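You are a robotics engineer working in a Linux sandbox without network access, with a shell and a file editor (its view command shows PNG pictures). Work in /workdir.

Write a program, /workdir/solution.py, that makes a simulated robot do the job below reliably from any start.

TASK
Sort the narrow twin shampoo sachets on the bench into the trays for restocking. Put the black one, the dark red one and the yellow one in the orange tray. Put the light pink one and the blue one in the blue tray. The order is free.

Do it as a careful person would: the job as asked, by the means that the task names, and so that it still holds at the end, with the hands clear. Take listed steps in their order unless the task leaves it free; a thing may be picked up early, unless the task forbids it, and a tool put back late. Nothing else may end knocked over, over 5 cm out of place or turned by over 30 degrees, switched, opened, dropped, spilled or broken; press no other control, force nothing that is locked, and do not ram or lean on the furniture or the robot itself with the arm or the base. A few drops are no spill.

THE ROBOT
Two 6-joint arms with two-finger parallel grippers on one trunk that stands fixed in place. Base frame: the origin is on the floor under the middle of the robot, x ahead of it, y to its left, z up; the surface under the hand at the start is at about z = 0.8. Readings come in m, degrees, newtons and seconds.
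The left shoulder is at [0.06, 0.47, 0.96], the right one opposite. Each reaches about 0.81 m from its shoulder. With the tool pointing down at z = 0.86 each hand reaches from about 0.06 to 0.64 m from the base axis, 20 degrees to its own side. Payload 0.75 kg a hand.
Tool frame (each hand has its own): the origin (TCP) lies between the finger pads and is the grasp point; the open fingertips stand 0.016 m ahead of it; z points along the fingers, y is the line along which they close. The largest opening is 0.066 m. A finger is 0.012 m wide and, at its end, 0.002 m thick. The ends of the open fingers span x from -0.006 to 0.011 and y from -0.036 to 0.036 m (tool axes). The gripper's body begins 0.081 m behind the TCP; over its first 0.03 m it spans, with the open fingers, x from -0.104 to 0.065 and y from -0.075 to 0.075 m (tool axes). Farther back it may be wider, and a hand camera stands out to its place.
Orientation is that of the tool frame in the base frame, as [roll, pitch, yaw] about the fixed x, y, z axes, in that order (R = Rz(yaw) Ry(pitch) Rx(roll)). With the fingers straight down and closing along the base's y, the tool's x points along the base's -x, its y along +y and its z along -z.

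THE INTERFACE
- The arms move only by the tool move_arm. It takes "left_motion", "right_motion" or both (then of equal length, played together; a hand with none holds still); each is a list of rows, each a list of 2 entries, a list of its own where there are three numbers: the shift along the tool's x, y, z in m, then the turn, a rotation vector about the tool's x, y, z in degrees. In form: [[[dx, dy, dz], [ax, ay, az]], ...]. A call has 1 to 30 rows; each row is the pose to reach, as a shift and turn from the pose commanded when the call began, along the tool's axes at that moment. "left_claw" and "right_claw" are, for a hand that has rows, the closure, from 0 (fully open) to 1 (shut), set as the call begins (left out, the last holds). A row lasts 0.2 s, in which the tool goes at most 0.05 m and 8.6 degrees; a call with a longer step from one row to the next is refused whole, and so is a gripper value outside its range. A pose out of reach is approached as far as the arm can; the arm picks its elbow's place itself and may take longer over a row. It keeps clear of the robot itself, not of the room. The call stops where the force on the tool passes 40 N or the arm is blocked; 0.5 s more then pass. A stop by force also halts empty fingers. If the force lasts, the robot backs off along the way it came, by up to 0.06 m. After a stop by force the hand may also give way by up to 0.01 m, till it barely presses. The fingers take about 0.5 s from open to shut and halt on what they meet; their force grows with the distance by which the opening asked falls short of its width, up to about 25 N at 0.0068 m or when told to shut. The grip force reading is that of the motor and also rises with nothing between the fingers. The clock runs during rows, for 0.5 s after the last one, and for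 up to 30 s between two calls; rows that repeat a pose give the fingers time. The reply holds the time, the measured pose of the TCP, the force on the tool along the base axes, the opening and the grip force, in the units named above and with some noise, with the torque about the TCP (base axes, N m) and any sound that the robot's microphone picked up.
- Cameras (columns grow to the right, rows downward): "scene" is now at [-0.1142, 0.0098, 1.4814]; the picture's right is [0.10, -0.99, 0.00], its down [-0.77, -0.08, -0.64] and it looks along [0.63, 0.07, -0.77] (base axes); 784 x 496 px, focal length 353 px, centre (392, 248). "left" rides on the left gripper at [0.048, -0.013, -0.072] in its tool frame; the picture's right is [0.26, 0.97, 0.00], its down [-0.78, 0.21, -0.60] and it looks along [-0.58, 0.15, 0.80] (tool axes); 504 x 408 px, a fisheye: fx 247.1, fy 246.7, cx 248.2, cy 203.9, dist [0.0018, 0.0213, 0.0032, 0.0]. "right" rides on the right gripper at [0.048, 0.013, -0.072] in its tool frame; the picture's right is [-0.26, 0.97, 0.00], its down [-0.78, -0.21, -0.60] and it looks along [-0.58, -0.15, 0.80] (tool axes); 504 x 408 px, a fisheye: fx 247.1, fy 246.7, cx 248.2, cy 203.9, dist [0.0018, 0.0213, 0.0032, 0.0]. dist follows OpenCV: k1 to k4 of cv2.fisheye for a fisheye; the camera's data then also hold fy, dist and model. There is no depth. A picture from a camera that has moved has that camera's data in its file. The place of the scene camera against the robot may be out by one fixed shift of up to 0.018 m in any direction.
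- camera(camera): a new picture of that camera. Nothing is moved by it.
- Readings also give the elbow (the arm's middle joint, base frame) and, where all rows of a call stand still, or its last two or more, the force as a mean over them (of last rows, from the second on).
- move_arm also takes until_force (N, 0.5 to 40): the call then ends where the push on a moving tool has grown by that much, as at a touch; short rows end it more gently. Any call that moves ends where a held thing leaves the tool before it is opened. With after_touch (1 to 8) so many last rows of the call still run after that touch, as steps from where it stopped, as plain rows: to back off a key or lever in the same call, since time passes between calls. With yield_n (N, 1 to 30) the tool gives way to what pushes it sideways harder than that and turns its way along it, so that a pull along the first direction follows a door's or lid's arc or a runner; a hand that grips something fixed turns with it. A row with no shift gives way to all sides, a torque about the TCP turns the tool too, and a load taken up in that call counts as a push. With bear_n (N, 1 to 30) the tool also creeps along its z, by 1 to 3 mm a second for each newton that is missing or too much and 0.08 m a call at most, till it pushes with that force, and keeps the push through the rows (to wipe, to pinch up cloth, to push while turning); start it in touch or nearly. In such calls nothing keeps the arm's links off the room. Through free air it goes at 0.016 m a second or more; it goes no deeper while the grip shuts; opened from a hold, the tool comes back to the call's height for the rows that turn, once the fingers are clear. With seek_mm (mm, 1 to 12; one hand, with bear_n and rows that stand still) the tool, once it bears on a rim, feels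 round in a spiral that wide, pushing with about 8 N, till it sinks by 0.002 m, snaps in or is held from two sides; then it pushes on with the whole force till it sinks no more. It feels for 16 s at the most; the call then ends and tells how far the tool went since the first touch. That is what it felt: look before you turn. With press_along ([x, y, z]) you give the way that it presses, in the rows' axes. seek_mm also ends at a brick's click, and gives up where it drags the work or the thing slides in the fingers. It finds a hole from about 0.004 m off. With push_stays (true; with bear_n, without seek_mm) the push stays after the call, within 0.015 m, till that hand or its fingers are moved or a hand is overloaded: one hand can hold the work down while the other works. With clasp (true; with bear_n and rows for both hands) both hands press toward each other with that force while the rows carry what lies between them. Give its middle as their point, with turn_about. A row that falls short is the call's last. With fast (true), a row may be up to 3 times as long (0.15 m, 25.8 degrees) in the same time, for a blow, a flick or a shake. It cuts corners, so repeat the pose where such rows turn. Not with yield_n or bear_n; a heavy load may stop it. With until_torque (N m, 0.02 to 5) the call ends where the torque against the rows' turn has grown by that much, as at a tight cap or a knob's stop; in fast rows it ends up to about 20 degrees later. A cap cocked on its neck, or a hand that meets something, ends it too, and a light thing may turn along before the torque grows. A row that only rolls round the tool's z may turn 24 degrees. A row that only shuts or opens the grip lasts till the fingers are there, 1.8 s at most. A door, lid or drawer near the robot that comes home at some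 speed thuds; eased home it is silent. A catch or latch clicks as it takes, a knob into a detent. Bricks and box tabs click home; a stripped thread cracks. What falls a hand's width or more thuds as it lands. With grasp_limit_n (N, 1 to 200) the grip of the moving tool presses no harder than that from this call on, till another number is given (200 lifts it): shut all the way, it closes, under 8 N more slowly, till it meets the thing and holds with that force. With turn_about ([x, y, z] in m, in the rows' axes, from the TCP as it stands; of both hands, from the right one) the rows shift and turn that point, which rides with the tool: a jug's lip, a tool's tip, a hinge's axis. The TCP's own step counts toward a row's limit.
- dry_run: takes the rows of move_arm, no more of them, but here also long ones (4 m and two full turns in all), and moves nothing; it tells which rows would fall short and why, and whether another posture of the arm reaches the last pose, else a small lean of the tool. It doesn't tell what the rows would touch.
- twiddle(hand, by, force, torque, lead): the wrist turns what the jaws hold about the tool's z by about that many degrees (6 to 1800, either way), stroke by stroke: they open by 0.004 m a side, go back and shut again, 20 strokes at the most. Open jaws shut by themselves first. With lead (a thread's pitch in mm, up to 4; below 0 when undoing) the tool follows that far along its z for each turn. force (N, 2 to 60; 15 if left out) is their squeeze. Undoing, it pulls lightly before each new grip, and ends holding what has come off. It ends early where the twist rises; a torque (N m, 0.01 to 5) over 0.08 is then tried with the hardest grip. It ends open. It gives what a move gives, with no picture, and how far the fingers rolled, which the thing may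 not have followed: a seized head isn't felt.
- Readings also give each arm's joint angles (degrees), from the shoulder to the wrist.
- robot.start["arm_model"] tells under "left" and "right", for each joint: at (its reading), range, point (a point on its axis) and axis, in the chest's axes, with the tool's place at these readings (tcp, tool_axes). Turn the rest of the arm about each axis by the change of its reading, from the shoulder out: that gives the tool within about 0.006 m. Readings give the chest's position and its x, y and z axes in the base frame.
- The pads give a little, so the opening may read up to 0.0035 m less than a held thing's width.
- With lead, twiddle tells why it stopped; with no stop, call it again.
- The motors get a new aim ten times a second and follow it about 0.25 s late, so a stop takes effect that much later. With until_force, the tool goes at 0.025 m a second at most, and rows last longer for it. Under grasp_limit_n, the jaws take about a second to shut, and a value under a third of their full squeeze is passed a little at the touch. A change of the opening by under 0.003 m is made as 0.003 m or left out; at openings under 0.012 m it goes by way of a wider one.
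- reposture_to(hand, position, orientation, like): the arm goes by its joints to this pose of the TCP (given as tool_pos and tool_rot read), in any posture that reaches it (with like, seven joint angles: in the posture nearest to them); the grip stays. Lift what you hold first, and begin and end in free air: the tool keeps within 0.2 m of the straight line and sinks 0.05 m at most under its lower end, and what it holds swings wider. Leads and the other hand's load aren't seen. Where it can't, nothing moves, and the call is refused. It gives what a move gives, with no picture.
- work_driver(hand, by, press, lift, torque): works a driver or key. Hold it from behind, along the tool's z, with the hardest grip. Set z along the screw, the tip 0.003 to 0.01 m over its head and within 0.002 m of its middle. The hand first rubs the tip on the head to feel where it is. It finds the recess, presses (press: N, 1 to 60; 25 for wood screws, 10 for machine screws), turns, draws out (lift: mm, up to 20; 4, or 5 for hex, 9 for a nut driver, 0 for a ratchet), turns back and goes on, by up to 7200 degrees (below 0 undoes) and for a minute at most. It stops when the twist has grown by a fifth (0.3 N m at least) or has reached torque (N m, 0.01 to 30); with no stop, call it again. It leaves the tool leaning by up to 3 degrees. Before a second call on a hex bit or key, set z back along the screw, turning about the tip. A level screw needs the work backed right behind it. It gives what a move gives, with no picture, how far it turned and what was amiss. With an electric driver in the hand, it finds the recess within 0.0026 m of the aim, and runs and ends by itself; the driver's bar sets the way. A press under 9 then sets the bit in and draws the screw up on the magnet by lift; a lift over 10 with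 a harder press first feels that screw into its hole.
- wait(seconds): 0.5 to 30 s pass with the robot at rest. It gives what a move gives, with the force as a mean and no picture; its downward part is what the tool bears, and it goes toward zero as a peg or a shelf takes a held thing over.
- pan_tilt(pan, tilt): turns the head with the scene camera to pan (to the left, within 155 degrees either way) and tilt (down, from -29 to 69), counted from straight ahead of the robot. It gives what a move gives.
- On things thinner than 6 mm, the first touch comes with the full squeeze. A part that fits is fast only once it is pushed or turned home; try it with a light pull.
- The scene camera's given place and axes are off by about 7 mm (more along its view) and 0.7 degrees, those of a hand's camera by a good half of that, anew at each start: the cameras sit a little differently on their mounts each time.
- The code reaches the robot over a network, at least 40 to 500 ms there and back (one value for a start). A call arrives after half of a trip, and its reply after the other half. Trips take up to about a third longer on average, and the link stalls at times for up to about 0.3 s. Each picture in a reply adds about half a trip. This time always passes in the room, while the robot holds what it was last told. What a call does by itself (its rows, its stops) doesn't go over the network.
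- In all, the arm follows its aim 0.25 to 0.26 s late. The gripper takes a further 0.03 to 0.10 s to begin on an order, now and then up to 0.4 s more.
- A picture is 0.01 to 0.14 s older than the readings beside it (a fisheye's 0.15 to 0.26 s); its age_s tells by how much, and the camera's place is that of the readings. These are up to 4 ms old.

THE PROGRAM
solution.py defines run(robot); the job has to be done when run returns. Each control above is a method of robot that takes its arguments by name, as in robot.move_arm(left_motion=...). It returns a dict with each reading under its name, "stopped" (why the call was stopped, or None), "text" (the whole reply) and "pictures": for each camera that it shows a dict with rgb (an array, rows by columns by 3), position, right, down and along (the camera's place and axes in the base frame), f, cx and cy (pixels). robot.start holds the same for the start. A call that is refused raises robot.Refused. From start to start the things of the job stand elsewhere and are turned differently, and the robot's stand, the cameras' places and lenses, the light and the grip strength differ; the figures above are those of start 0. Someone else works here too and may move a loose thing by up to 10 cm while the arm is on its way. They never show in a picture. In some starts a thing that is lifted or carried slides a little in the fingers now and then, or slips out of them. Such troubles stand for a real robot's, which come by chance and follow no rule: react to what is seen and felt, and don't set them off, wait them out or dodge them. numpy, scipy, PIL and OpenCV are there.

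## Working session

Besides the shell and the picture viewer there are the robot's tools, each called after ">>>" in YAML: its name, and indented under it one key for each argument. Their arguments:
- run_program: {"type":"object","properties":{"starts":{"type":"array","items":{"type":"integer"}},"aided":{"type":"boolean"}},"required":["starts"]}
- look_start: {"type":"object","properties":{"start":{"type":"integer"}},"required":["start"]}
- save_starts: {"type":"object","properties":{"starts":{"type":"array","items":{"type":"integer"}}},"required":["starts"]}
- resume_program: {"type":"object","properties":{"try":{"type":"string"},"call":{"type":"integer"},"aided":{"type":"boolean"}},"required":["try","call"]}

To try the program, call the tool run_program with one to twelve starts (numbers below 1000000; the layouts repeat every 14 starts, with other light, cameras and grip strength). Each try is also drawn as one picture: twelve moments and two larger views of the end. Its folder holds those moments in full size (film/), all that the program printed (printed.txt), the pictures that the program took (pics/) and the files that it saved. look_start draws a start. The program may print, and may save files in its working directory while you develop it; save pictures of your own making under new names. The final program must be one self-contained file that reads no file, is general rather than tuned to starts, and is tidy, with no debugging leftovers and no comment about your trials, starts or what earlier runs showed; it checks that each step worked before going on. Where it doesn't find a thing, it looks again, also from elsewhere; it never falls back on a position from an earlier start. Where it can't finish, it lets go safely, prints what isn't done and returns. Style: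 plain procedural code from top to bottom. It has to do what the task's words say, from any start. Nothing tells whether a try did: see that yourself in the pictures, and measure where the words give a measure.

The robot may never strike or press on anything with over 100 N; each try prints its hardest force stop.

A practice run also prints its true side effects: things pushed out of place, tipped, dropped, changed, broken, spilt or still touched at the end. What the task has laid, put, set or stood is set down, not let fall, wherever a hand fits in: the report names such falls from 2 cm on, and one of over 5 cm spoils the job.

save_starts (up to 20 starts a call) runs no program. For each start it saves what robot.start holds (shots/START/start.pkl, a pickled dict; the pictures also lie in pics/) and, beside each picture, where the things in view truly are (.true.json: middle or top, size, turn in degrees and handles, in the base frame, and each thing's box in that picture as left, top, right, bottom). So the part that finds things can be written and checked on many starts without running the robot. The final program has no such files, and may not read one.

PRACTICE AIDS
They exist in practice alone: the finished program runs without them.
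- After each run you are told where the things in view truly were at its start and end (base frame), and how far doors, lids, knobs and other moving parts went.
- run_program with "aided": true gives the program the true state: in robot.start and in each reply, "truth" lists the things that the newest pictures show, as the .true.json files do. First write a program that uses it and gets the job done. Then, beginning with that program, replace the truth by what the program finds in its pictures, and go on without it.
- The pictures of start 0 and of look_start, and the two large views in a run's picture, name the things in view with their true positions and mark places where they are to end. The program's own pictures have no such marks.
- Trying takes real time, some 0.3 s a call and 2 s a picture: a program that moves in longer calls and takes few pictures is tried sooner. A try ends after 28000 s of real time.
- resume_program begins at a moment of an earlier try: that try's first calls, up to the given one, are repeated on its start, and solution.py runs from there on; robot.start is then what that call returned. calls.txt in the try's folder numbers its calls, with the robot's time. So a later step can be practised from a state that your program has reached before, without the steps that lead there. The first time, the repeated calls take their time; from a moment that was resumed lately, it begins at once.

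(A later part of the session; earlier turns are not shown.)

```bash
    position, axes = read_pose(state, hand)
    jaw = opening(state, hand) / 2
    _, patches = cv2.connectedComponents(np.uint8(picture["tones"][..., 2] < -0.62), connectivity=4)
    tips, seen = [], []
    for side in (-1, 1):
        tip = np.array([0.008, side * (jaw + 0.001), 0.017])
        local = np.array([tip, tip + [0.001, -side * 0.0007, 0.001], [0.002, side * (jaw + 0.004), 0]])
        expected, beyond, pad = project(picture, position + local @ axes.T)
        column, row = np.round(pad).astype(int)
        around = patches[row - 8:row + 9, column - 8:column + 9]
        if not around.any():
            return
        pixels = np.argwhere(patches == np.bincount(around[around > 0]).argmax())[:, ::-1]
        pixels = pixels[np.linalg.norm(pixels - expected, axis=1) < 50]
        if not len(pixels):
            return
        outward = pixels @ (beyond - expected) / np.linalg.norm(beyond - expected)
        tips.append(tip)
        seen.append(pixels[outward > outward.max() - 1.5].mean(0))
    fit = least_squares(lambda shift: (project(picture, position + (tips + shift) @ axes.T) - seen).ravel(),
                        np.zeros(3), x_scale=0.001)
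    if np.abs(fit.fun).max() < 2 and np.abs(fit.x).max() < 0.014:
        state["mount"][hand].append(fit.x)


def hand_picture(state, hand):
    """A picture from the hand, with the camera's place corrected and the fingers masked."""
    picture = take_picture(state, hand)
    if opening(state, hand) > FULL_OPENING - 0.002:
        measure_mount(state, hand, picture)
    position, read_axes = read_pose(state, hand)
    axes = pose(state, hand)[1]
    mount = np.median(state["mount"][hand], axis=0) if state["mount"][hand] else 0
    picture["position"] = position + axes @ ((picture["position"] - position) @ read_axes - mount)
    picture["axes"] = axes @ read_axes.T @ picture["axes"]
    jaw = opening(state, hand) / 2
    for side in (-1, 1):
        outline = np.array([[x, side * (jaw + thick), z]
                            for z, low, high, width in zip(np.linspace(0.017, -0.05, 12), np.linspace(-0.006, -0.031, 12),
                                                           np.linspace(0.009, 0.033, 12), np.linspace(0.003, 0.031, 12))
                            for x in (low, high) for thick in (0, width)])
        pixels = np.int32(project(picture, position + outline @ axes.T))
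        cv2.fillConvexPoly(picture["open"], cv2.convexHull(pixels), 0)
    rows, columns = np.indices(picture["open"].shape)
    picture["open"][np.hypot(columns - picture["cx"], rows - picture["cy"]) > picture["f"] * 1.05] = 0
    picture["open"] = cv2.erode(picture["open"], np.ones((7, 7), np.uint8))
    return picture


def colour_masks(tones, blur):
    """Sorts pixels by colour. Pink and dark red are told apart by their surroundings, blur pixels wide."""
    red, yellow, light = np.moveaxis(tones, -1, 0)
    reddish = (red - yellow > 0.33) & (red > -0.12) & (yellow < -0.2) & (yellow > -0.62 - 0.3 * red)
    pinkish = cv2.GaussianBlur(np.float32(reddish * (light - red + 0.3)), (0, 0), blur) > 0
    deep_blue = (red < -0.48) & (yellow < 0.52 * red - 0.31)
    blue = (red < -0.35) & (yellow < -0.28) & (light > -0.9) & ~deep_blue
    grey = (red + yellow < -0.33) & (red > -0.42) & (red < 0) & (yellow < -0.15) & ~(reddish | blue)
    black = (grey & (light < -0.3)) | ((light < -0.85) & (red < 0.05) & ~deep_blue & ~blue)
    return {"yellow": (yellow > 0.33) & (red > -0.33) & (red < 0.17) & (light > -0.7),
            "light pink": reddish & pinkish, "dark red": reddish & ~pinkish, "blue": blue, "black": black,
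            "orange tray": (red > 0.24) & (yellow > -0.08), "blue tray": deep_blue, "pale": grey & ~black,
            "wood": ((np.abs(red) < 0.17) & (np.abs(yellow) < 0.25) & (red + yellow > -0.27) & (light > -0.85)
                     & (np.abs(red - 0.6 * yellow) < 0.16))}


def top_view(picture, middle, half, step, height):
    """The picture laid on a level grid at that height: a mask for each colour, and the grid's points."""
    xs, ys = (np.arange(m - h, m + h, step) for m, h in zip(middle[:2], np.broadcast_to(half, 2)))
    points = np.dstack(np.meshgrid(xs, ys, indexing="ij"))
    pixels = np.float32(project(picture, np.dstack([points, np.full(points.shape[:2], height)])))
    seen = cv2.remap(picture["open"], pixels, None, cv2.INTER_NEAREST) > 0
    masks = colour_masks(cv2.remap(picture["tones"], pixels, None, cv2.INTER_LINEAR), 0.015 / step)
    view = {name: mask & seen for name, mask in masks.items()}
    view.update(seen=seen, points=points, step=step, eye=picture["position"])
    return view


def grown(view, mask, width):
    """The mask widened by the width, or narrowed where that is below zero."""
    size = 2 * max(1, round(abs(width) / view["step"])) + 1
    disc = cv2.getStructuringElement(cv2.MORPH_ELLIPSE, (size, size))
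    return (cv2.dilate if width > 0 else cv2.erode)(np.uint8(mask), disc) > 0


def border_on_wood(view, mask):
    """The points at which the mask borders on bare wood."""
    wood = grown(view, grown(view, view["wood"], -0.002), 0.009)
    return view["points"][mask & ~grown(view, mask, -view["step"]) & wood]


def best_box(view, value, half, handicap=0.0):
    """The spot of the rectangle with the highest values inside it and the lowest round it, and its score."""
    reach = np.linalg.norm(half) + 0.012
    line = np.arange(-round(reach / view["step"]), round(reach / view["step"]) + 1) * view["step"]
    grid = np.dstack(np.meshgrid(line, line, indexing="ij"))
    best, best_score = None, -np.inf
    for angle in range(0, 180, 6):
        distance = box_distance(grid, np.array([0, 0, angle]), half)
        inside, round_it = distance < 0, (distance > 0.002) & (distance < 0.012)
        kernel = np.float32(inside / inside.sum() - 0.7 * round_it / round_it.sum())
        scores = cv2.filter2D(np.float32(value), -1, kernel, borderType=cv2.BORDER_CONSTANT) - handicap
        cell = np.unravel_index(scores.argmax(), scores.shape)
        if scores[cell] > best_score:
            best, best_score = np.append(view["points"][cell], angle), scores[cell]
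    return best, best_score


def share(mask, region):
    return (mask & region).sum() / max(1, region.sum())


# ---------------------------------------------------------------- finding the things

def tray_distance(view, points, tray):
    """Signed distance of points of a view at the rim's height from the outline that the tray has in it."""
    normals = turn(np.arange(0, 360, 5))[:, 0].T
    scale = (view["eye"][2] - RIM_Z) / (view["eye"][2] - BENCH_Z)
    rim, floor = (np.abs(normals) @ (half - TRAY_CORNER) + TRAY_CORNER for half in (TRAY_RIM, TRAY_FLOOR))
    normals = normals @ turn(tray[2]).T
    foot = scale * floor + (1 - scale) * normals @ (view["eye"][:2] - tray[:2])
    return ((points - tray[:2]) @ normals.T - np.maximum(rim, foot)).max(-1)


def find_tray(view, name, expected=None):
    """The spot of the tray in a view at the rim's height, or None."""
    handicap = 0 if expected is None else 0.3 * np.linalg.norm(view["points"] - expected[:2], axis=-1)
    rough, _ = best_box(view, 1.0 * view[name] - 0.5 * view["wood"], TRAY_RIM, handicap)
    border = border_on_wood(view, view[name])
    fits = []
    for start in [rough, rough + [0, 0, 90]] + ([] if expected is None else [expected]):
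        near = border[np.abs(tray_distance(view, border, start)) < 0.05]
        if len(near) * view["step"] < 0.1:
            continue
        tray = start
        for scale in (0.01, 0.003):
            tray = least_squares(lambda t: np.append(tray_distance(view, near, t), 0.2 * (t[:2] - start[:2])), tray,
                                 loss="cauchy", f_scale=scale, x_scale=[0.001, 0.001, 1]).x
        distance = tray_distance(view, view["points"][::2, ::2], tray)
        own, wood = view[name][::2, ::2], view["wood"][::2, ::2]
        inside, outside = distance < -0.006, (distance > 0.008) & (distance < 0.04)
        wrong = (wood & inside).sum() + (own & outside).sum()
        right = (own & inside).sum()
        if right * (2 * view["step"]) ** 2 > 0.003 and wrong < 0.1 * right:
            fits.append((np.minimum(np.abs(tray_distance(view, border, tray)), 0.008).sum(), tray))
    return min(fits, key=lambda fit: fit[0])[1] if fits else None


def find_sachet(view, colour, allowed, expected=None):
    """The spot of the sachet in a view at its height, or None. Only the allowed part of the view is searched."""
    own = view[colour] & allowed
    body = own | (view["pale"] & grown(view, own, 0.02))
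    handicap = 0 if expected is None else np.linalg.norm(view["points"] - expected[:2], axis=-1)
    spot, score = best_box(view, 0.3 * own + 0.7 * body - 0.5 * view["wood"], SACHET, handicap)
    distance = box_distance(view["points"], spot, SACHET)
    round_it = (distance > 0.005) & (distance < 0.02) & view["seen"]
    ground = view["wood"] | view["orange tray"] | view["blue tray"]
    if score < 0.45 or share(own, distance < 0) < 0.15 or share(ground, round_it) < 0.4:
        return None
    border = border_on_wood(view, grown(view, grown(view, body, 0.003), -0.003))
    border = border[np.abs(box_distance(border, spot, SACHET)) < 0.012]
    fit = least_squares(lambda q: np.concatenate([box_distance(border, q[:3], q[3:]), 2 * (q[3:] - SACHET),
                                                  0.3 * (q[:2] - spot[:2])]),
                        np.append(spot, SACHET), loss="soft_l1", f_scale=0.002, x_scale=[0.001, 0.001, 1, 0.001, 0.001])
    return fit.x[:3]


def bench_top(view):
    """The part of a view that the bench's top takes up."""
    _, patches, sizes, _ = cv2.connectedComponentsWithStats(np.uint8(grown(view, view["wood"], -0.02)))
    top = np.zeros(patches.shape, np.uint8)
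    if len(sizes) > 1:
        largest = np.uint8(patches == 1 + sizes[1:, cv2.CC_STAT_AREA].argmax())
        cv2.fillConvexPoly(top, cv2.convexHull(cv2.findNonZero(largest)), 1)
    return grown(view, top, 0.02)


def behind_tray(view, tray, margin):
    """The part of a view at the sachets' height that the tray covers."""
    scale = (view["eye"][2] - RIM_Z) / (view["eye"][2] - SACHET_Z)
    return tray_distance(view, view["eye"][:2] + scale * (view["points"] - view["eye"][:2]), tray) < margin


def survey(state, pan):
    """Parks the arms and looks over the bench: the trays, and the sachets that aren't in their own tray."""
    for hand in HANDS:
        park(state, hand)
    state["reading"] = state["robot"].pan_tilt(pan=pan, tilt=48)
    picture = take_picture(state, "scene")
    middle, half = (0.5, 0.0), (0.38, 0.75)
    view = top_view(picture, middle, half, 0.003, RIM_Z)
    trays = {name: find_tray(view, name) for name in TRAYS}
    trays = {name: tray for name, tray in trays.items() if tray is not None}
    view = top_view(picture, middle, half, 0.0025, SACHET_Z)
    top = bench_top(view)
    covered = {name: behind_tray(view, tray, 0.006) for name, tray in trays.items()}
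    sachets = {colour: find_sachet(view, colour, top & ~covered.get(goal, np.False_)) for colour, goal in GOALS.items()}
    return {"trays": trays, "view": view,
            "sachets": {colour: spot for colour, spot in sachets.items() if spot is not None}}


def sight_sachet(state, hand, colour, expected):
    """The sachet's spot as the hand's camera sees it now, or None."""
    view = top_view(hand_picture(state, hand), expected, 0.2, 0.001, SACHET_Z)
    return find_sachet(view, colour, view["seen"], expected)


def sight_tray(state, hand, name, expected):
    view = top_view(hand_picture(state, hand), expected, 0.26, 0.002, RIM_Z)
    return find_tray(view, name, expected), view


# ---------------------------------------------------------------- planning

def tip_depth(axes, width):
    """How far below the TCP the lowest corner of the fingertips lies."""
    return -FINGERTIP * axes[2, 2] + 0.007 * abs(axes[2, 0]) + (width / 2 + 0.002) * abs(axes[2, 1])


def plan_grasp(state, hand, spot, trays):
    """The easiest way for the hand to straddle the sachet, as (cost, position, axes), or None."""
    rims = np.vstack([rim_points(tray) for tray in trays] + [np.zeros((1, 3))])
    now = yaw_and_lean(pose(state, hand)[1])[0]
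    plans = []
    for flip, pitch, slide in product((0, 180), (0, -10, 10, -20, 20, -30, 30), (0, -0.015, 0.015)):
        yaw = spot[2] + flip
        along = turn(yaw)[:, 0]
        axes = tool_axes(yaw, pitch * along)
        position = np.append(spot[:2] + slide * along, BENCH_Z + tip_depth(axes, FULL_OPENING))
        roll = wrist_roll(state, hand, position + [0, 0, 0.03], axes)
        if roll is None:
            continue
        room = min(hand_clearance(position + [0, 0, rise], axes, FULL_OPENING, rims) for rise in (0, 0.03))
        span = np.linalg.norm(wrist_offset(state, hand, position, axes))
        if room > 0:
            cost = (abs(pitch) + 1000 * abs(slide) + 0.02 * abs(roll) + 0.04 * abs(wrap(yaw - now))
                    + 2000 * max(0, 0.015 - room) + 500 * max(0, span - 0.57))
            plans.append((cost, position, axes))
    return min(plans, key=lambda plan: plan[0], default=None)


def plan_release(state, hand, tray, pile):
    """Where the hand best lets go in the tray, over a pile of so many sachets, as (cost, position, axes), or None."""
    rim = rim_points(tray)
    now = yaw_and_lean(pose(state, hand)[1])[0]
    floor = FLOOR_Z + 0.005 + 0.005 * pile
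    best = None
    for along, across, skew in product((0, -0.008, 0.008, -0.016, 0.016), (0, -0.008, 0.008, -0.016, 0.016), (0, -10, 10)):
        point = tray[:2] + turn(tray[2]) @ [along, across]
        slack = (TRAY_FLOOR - np.abs([along, across]) - np.abs(turn(skew)) @ SACHET).min()
        lean = least_lean(state, hand, np.append(point, floor + 0.03))
        if np.linalg.norm(lean) > 38:
            continue
        for flip, rise in product((0, 180), (0, 0.006, 0.012, 0.02)):
            yaw = tray[2] + skew + flip
            axes = tool_axes(yaw, lean)
            position = np.append(point, floor + rise + tip_depth(axes, RELEASE_OPENING))
            cost = (600 * (position[2] - floor - FINGERTIP) + 100 * np.hypot(along, across) + 0.1 * abs(skew)
                    + 0.1 * np.linalg.norm(lean) + 0.02 * abs(wrap(yaw - now)) + 1500 * max(0, 0.01 - slack))
            if best is not None and cost > best[0]:
                continue
            if wrist_roll(state, hand, within_reach(state, hand, position, axes), axes) is None:
                continue
            room = min(hand_clearance(position + [0, 0, up], axes, RELEASE_OPENING, rim) for up in (0, 0.025))
            cost += 1500 * max(0, 0.01 - room)
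            if room > -0.003 and (best is None or cost < best[0]):
                best = (cost, position, axes)
    return best


def plan_handover(state, giver, taker, scene):
    """A free spot on the bench at which one hand can lay a sachet down for the other, or None."""
    view = scene["view"]
    free = cv2.distanceTransform(np.uint8(grown(view, view["wood"], 0.003)), cv2.DIST_L2, 3) * view["step"]
    options = []
    for x, y in product(np.arange(0.3, 0.45, 0.03), np.arange(-0.15, 0.16, 0.03)):
        room = free.flat[np.linalg.norm(view["points"] - [x, y], axis=-1).argmin()]
        spans = [np.hypot(*([x, y] - shoulder(state, hand)[:2])) for hand in (giver, taker)]
        if room > 0.08 and spans[0] < 0.62 and spans[1] < 0.56:
            options.append((min(room, 0.11) - 0.3 * max(spans[0] - 0.05, spans[1]), x, y))
    if not options:
        return None
    _, x, y = max(options)
    return np.array([x, y, bearing([x, y] - shoulder(state, giver)[:2])])


def plan_job(state, colour, scene):
    """Which hand takes the sachet, and the spot where it hands it over if it doesn't reach the tray; or None."""
    trays = scene["trays"]
    if GOALS[colour] not in trays:
        return None
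    grasps = {hand: plan_grasp(state, hand, scene["sachets"][colour] + state["bias"][hand],
                               [tray + state["bias"][hand] for tray in trays.values()]) for hand in HANDS}
    releases = {hand: plan_release(state, hand, trays[GOALS[colour]] + state["bias"][hand], 0) for hand in HANDS}
    options = []
    for giver, taker in product(HANDS, HANDS):
        if grasps[giver] is None or releases[taker] is None:
            continue
        cost = grasps[giver][0] + releases[taker][0]
        if giver == taker:
            options.append((cost, giver, None))
        elif (spot := plan_handover(state, giver, taker, scene)) is not None:
            options.append((cost + 50, giver, spot))
    return min(options, key=lambda option: option[0], default=None)


# ---------------------------------------------------------------- the steps of the job

def aim_at_sachet(state, hand, colour, spot, trays, distance):
    """Hovers that far from the sachet and looks, till it is seen where it was expected. Gives its spot, or None."""
    for _ in range(4):
        plan = plan_grasp(state, hand, spot, trays)
        if plan is None:
            return None
        _, position, axes = plan
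        if gap(pose(state, hand)[0], position) > 0.05 or pose(state, hand)[1][:, 0] @ axes[:, 0] < 0.9:
            lift(state, hand, CARRY_Z - 0.03)
            arrive(state, hand, position - 0.11 * axes[:, 2] + 0.015 * axes[:, 0], axes)
        arrive(state, hand, position - distance * axes[:, 2] + 0.015 * axes[:, 0], axes)
        expected, spot = spot, sight_sachet(state, hand, colour, spot)
        if spot is None or (gap(spot, expected) < 0.02 and abs(wrap(spot[2] - expected[2], 180)) < 10):
            return spot
    return None


def pick(state, hand, colour, scene):
    """Pinches the sachet and lifts it. Gives the spot where it lay, or None where the hand hasn't got it."""
    rough = scene["sachets"][colour]
    trays = [tray + state["bias"][hand] for tray in scene["trays"].values()]
    high = aim_at_sachet(state, hand, colour, rough + state["bias"][hand], trays, 0.12)
    if high is None:
        return None
    high_z = pose(state, hand)[0][2]
    low = aim_at_sachet(state, hand, colour, high, trays, 0.04)
    if low is None:
        return None

    # A hand that hangs askew sees the sachet drift as it comes down.
    position = pose(state, hand)[0]
    drift = (low[:2] - high[:2]) / max(high_z - position[2], 0.04)
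    if np.linalg.norm(drift) < 0.16:
        state["tilt"][hand] += np.degrees(drift) @ turn(bearing(position - shoulder(state, hand)))
        low[:2] += drift * (position[2] - SACHET_Z)
    if gap(low, rough) < 0.055:
        state["bias"][hand][:2] = low[:2] - rough[:2]
        trays = [tray + state["bias"][hand] for tray in scene["trays"].values()]

    spot = low
    for _ in range(3):
        spot = aim_at_sachet(state, hand, colour, spot, trays, 0.03)
        plan = None if spot is None else plan_grasp(state, hand, spot, trays)
        if plan is None:
            return None
        _, position, axes = plan
        line_up(state, hand, position[:2], axes)
        touched = feel_down(state, hand, position - [0, 0, 0.015], axes, position[2] + 0.012)
        spot = sight_sachet(state, hand, colour, spot)
        if spot is None:
            return None
        along, across = (spot[:2] - pose(state, hand)[0][:2]) @ turn(spot[2])
        print(f"  {colour}: at the touch z {pose(state, hand)[0][2]:.4f}, off {along:.4f} {across:.4f}, tilt {state['tilt'][hand].round(1)}")
        if touched and abs(along) < 0.03 and abs(across) < 0.008:
            set_opening(state, hand, 0)
            print("  grip", opening(state, hand), state["reading"][hand + "_finger_force"])
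            if holds(state, hand):
                lift(state, hand, CARRY_Z)
                return spot if holds(state, hand) else None
            set_opening(state, hand, FULL_OPENING)
        lift(state, hand, position[2] + 0.045)
    return None


def lay_on_bench(state, hand, spot):
    """Sets the held sachet down at a free spot and lets go."""
    position = np.append(spot[:2], BENCH_Z + 0.03)
    options = [tool_axes(spot[2] + flip, least_lean(state, hand, position + [0, 0, 0.03])) for flip in (0, 180)]
    axes = min(options, key=lambda option: abs(wrist_roll(state, hand, position, option) or 180))
    position[2] = BENCH_Z + 0.005 + tip_depth(axes, FULL_OPENING)
    lift(state, hand, CARRY_Z)
    arrive(state, hand, np.append(position[:2], CARRY_Z), axes)
    arrive(state, hand, position + [0, 0, 0.03], axes)
    feel_down(state, hand, position, axes, position[2] + 0.006)
    set_opening(state, hand, FULL_OPENING)


def hover_by_tray(state, hand, position, axes):
    """Takes the hand to where its camera sees the tray well, short of the place where it lets go."""
    look = position - 0.13 * axes[:, 2] + 0.05 * axes[:, 0]
    look[2] = max(look[2], CARRY_Z)
    arrive(state, hand, look, axes)


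def place(state, hand, name, tray, pile):
    """Carries the held sachet into the tray and lets go there. Gives the tray's spot, or None where it didn't."""
    for _ in range(4):
        plan = plan_release(state, hand, tray, pile)
        if plan is None:
            return None
        hover_by_tray(state, hand, *plan[1:])
        if not holds(state, hand):
            return None
        expected, tray = tray, sight_tray(state, hand, name, tray)[0]
        if tray is None:
            return None
        print("  tray", tray.round(4))
        if gap(tray, expected) < 0.015 and abs(wrap(tray[2] - expected[2], 180)) < 10:
            break
    plan = plan_release(state, hand, tray, pile)
    if plan is None:
        return None
    _, position, axes = plan
    above = np.append(position[:2], RIM_Z + 0.06)
    above_axes = tool_axes(yaw_and_lean(axes)[0], least_lean(state, hand, above))
    arrive(state, hand, above, above_axes)
    line_up(state, hand, position[:2], above_axes)
    move(state, hand, position + [0, 0, 0.035], axes)
    feel_down(state, hand, position, axes, position[2] + 0.005)
    print("  release", plan[0].round(1), position.round(4), (pose(state, hand)[0] - position).round(4), yaw_and_lean(axes))
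    hand_picture(state, hand)
    set_opening(state, hand, RELEASE_OPENING)
    hand_picture(state, hand)
    arrive(state, hand, above, above_axes)
    set_opening(state, hand, FULL_OPENING)
    hover_by_tray(state, hand, position, axes)
    print("  tray after", sight_tray(state, hand, name, tray)[0])
    return tray


def run(robot):
    state = {"robot": robot, "reading": robot.start, "wood": {}, "mount": {hand: [] for hand in HANDS},
             "tilt": {hand: np.zeros(2) for hand in HANDS}, "bias": {hand: np.zeros(3) for hand in HANDS}}
    for hand in HANDS:
        hand_picture(state, hand)
    placed = []
    for _ in range(12):
        scene = survey(state, 0)
        print("survey", {k: v.round(3).tolist() for k, v in {**scene["trays"], **scene["sachets"]}.items()})
        jobs = {colour: plan_job(state, colour, scene) for colour in scene["sachets"]}
        jobs = {colour: job for colour, job in jobs.items() if job is not None}
        if not jobs:
            break
        colour = min(jobs, key=lambda name: jobs[name][0])
        _, hand, handover = jobs[colour]
        print(colour, jobs[colour], state["reading"]["time_s"])
        origin = pick(state, hand, colour, scene)
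        if origin is not None and handover is not None:
            lay_on_bench(state, hand, handover + state["bias"][hand])
        elif origin is not None:
            goal = GOALS[colour]
            pile = sum(GOALS[name] == goal for name in placed)
            if place(state, hand, goal, scene["trays"][goal] + state["bias"][hand], pile) is not None:
                placed.append(colour)
            elif holds(state, hand):
                lay_on_bench(state, hand, origin)
        if opening(state, hand) < FULL_OPENING - 0.002:
            set_opening(state, hand, FULL_OPENING)
    print("placed", placed)
EOF
cat > wrap.py <<'EOF'


_run = run
def run(robot):
    import pickle, time, traceback
    log = []
    class Proxy:
        start = robot.start
        Refused = robot.Refused
        def __getattr__(self, name):
            def call(**kw):
                r = getattr(robot, name)(**kw)
                log.append((name, kw, r))
                if r.get("stopped") and "as much as was asked" not in r["stopped"]: print("   STOP", len(log), r["stopped"])
                for k in r:
                    if "sound" in k or "hear" in k: print("   SOUND", len(log), k, r[k])
                return r
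            return call
    T = time.time()
    try:
        _run(Proxy())
    except Exception:
        print(traceback.format_exc())
    print("real", round(time.time() - T), "cpu", round(time.process_time()))
    pickle.dump((robot.start, log), open("log.pkl", "wb"))
EOF
cat > t8.py <<'EOF'
import sys,time,pickle,numpy as np,cv2
import main as M
from vis0 import load,name_sachets
np.set_printoptions(precision=3,suppress=True,linewidth=200)
class Fake:
    def __init__(s,start): s.start=start; s.pics=start['pictures']
    def camera(s,camera): return {'pictures':s.pics}
def new_state(robot): return {"robot": robot, "reading": robot.start, "wood": {}, "mount": {h: [] for h in M.HANDS},"tilt": {h: np.zeros(2) for h in M.HANDS}, "bias": {h: np.zeros(3) for h in M.HANDS}}
if __name__=='__main__':
  for s in range(14):
    st,th=load(s); S=new_state(Fake(st)); out=[]
    t0=time.time()
    for t in th:
        if 'tray' in t['name']:
            tr=np.array([*t['centre'][:2],t['yaw']])
            for h in M.HANDS:
                p=M.plan_release(S,h,tr,0)
                if p:
                    y,l=M.yaw_and_lean(p[2]); uv=(p[1][:2]-tr[:2])@M.turn(tr[2])
                    print(s,t['name'][:4],h,'cost %.0f z %.3f'%(p[0],p[1][2]),'uv',uv*1000,'lean',(l@M.turn(y)).round(),'skew',round(M.wrap(y-tr[2],180)),'room %.0f'%(1000*M.hand_clearance(p[1],p[2],M.RELEASE_OPENING,M.rim_points(tr))),'roll',round(M.wrist_roll(S,h,M.within_reach(S,h,p[1],p[2]),p[2])))
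    #print(time.time()-t0)
  L=pickle.load(open('../runs/003_start0/log.pkl','rb')); P=[r for r in L if 'tag' in r]
  R=Fake(L[0]); S=new_state(R); ims=[]
  for i,col in [(1,'light pink'),(2,'light pink'),(3,'light pink'),(13,'blue'),(19,'black'),(25,'black'),(26,'black'),(29,'dark red')]:
    R.pics=P[i]['pictures']; S['reading']=P[i]['state']; h=list(R.pics)[0]; t0=time.time()
    sp=M.sight_sachet(S,h,col,np.append(M.pose(S,h)[0][:2],0)); print(i,sp,S['mount'][h][-1:],round(time.time()-t0,1))
    pic=M.hand_picture(S,h); im=pic['rgb'].copy(); im[pic['open']==0]//=2; im[pic['open']==0]+=np.uint8([0,60,0])
    if sp is not None:
        q=np.array([[1,1],[1,-1],[-1,-1],[-1,1],[1,1]])*M.SACHET; q=np.vstack([np.linspace(q[k],q[k+1],10) for k in range(4)])@M.turn(sp[2]).T+sp[:2]
        cv2.polylines(im,[np.int32(M.project(pic,np.column_stack([q,np.full(40,M.SACHET_Z)])))],True,(0,255,0),1)
    ims.append(cv2.resize(im,None,fx=0.75,fy=0.75,interpolation=cv2.INTER_AREA))
  cv2.imwrite('../my/a.png',np.vstack([np.hstack(ims[:4]),np.hstack(ims[4:])])[...,::-1])
EOF
python3 t8.py
```

```text
0 soft right cost 10 z 0.833 uv [-8.  8.] lean [-19. -14.] skew 0 room 9 roll -37
0 oran left cost 7 z 0.829 uv [ 8. -8.] lean [-6. -8.] skew 0 room 15 roll -56
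1 soft left cost 18 z 0.840 uv [-8.  8.] lean [26. 17.] skew 0 room 8 roll 147
1 soft right cost 2 z 0.824 uv [0. 0.] lean [0. 0.] skew 0 room 13 roll -128
1 oran left cost 7 z 0.829 uv [-8.  8.] lean [-8. -8.] skew 0 room 15 roll -45
2 soft right cost 18 z 0.841 uv [  8. -16.] lean [-24. -20.] skew 0 room 9 roll -40
2 oran left cost 12 z 0.834 uv [  8. -16.] lean [-11. -18.] skew 0 room 15 roll -58
3 soft left cost 21 z 0.850 uv [ 8. 16.] lean [-18.  29.] skew 0 room 10 roll 58
3 soft right cost 6 z 0.829 uv [ 8. -8.] lean [-12.  -8.] skew 0 room 14 roll -34
3 oran left cost 10 z 0.833 uv [ -8. -16.] lean [-17.  16.] skew 0 room 12 roll 43
4 soft right cost 7 z 0.828 uv [-8. -8.] lean [-18.   5.] skew -10 room 10 roll 14
4 oran left cost 17 z 0.843 uv [ 8. 16.] lean [-15.  25.] skew 0 room 10 roll 59
5 soft right cost 6 z 0.827 uv [-0.  8.] lean [-19.  -2.] skew 10 room 11 roll -6
5 oran left cost 11 z 0.834 uv [ 8. 16.] lean [-10.  18.] skew 0 room 15 roll 61
6 soft right cost 22 z 0.843 uv [-8.  8.] lean [35. 13.] skew 0 room 9 roll 160
6 oran left cost 7 z 0.830 uv [8. 8.] lean [-17.   9.] skew 0 room 13 roll 29
7 soft right cost 0 z 0.824 uv [0. 0.] lean [0. 0.] skew 0 room 13 roll -20
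7 oran right cost 5 z 0.829 uv [ 8. -8.] lean [-6. -7.] skew 0 room 15 roll -52
8 soft right cost 5 z 0.828 uv [ 8. -8.] lean [-12.  -6.] skew 0 room 11 roll -25
8 oran left cost 14 z 0.835 uv [-8. 16.] lean [-18. -19.] skew 0 room 9 roll -47
9 soft right cost 21 z 0.844 uv [ -8. -16.] lean [ 13. -28.] skew 0 room 9 roll -114
9 oran left cost 5 z 0.826 uv [-8.  0.] lean [-3. -4.] skew 0 room 10 roll -51
9 oran right cost 38 z 0.857 uv [16.  8.] lean [ 28. -25.] skew 0 room 7 roll -138
10 soft right cost 11 z 0.835 uv [-8. 16.] lean [-15. -20.] skew 0 room 12 roll -53
10 oran left cost 12 z 0.835 uv [-0. 16.] lean [ 0. 22.] skew 0 room 12 roll 91
11 soft right cost 19 z 0.843 uv [ 8. 16.] lean [-20.  24.] skew 0 room 9 roll 49
11 oran left cost 1 z 0.825 uv [0. 0.] lean [-3.  1.] skew 0 room 12 roll 24
12 soft right cost 3 z 0.827 uv [-8. -0.] lean [-6. -4.] skew 0 room 10 roll -35
12 oran left cost 12 z 0.834 uv [-8. 16.] lean [-15. -18.] skew 0 room 13 roll -50
13 soft right cost 8 z 0.832 uv [ 8. -8.] lean [-10. -14.] skew 0 room 11 roll -53
13 oran left cost 8 z 0.832 uv [8. 8.] lean [-15.  13.] skew 0 room 11 roll 41
1 [  0.257  -0.233 168.803] [array([ 0.   , -0.004, -0.002])] 0.3
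2 [  0.258  -0.234 168.556] [array([ 0.   , -0.004, -0.002])] 0.3
3 [  0.25   -0.231 168.955] [array([ 0.   , -0.004, -0.002])] 0.3
13 [ 0.262 -0.062 12.894] [array([ 0.   , -0.004, -0.002])] 0.3
19 [0.328 0.21  5.631] [array([ 0.003, -0.   , -0.006])] 0.3
25 [0.334 0.192 0.063] [array([ 0.003, -0.   , -0.006])] 0.3
26 None [array([ 0.003, -0.   , -0.006])] 0.3
29 [ 0.3    0.376 21.587] [array([ 0.003, -0.   , -0.006])] 0.3
```

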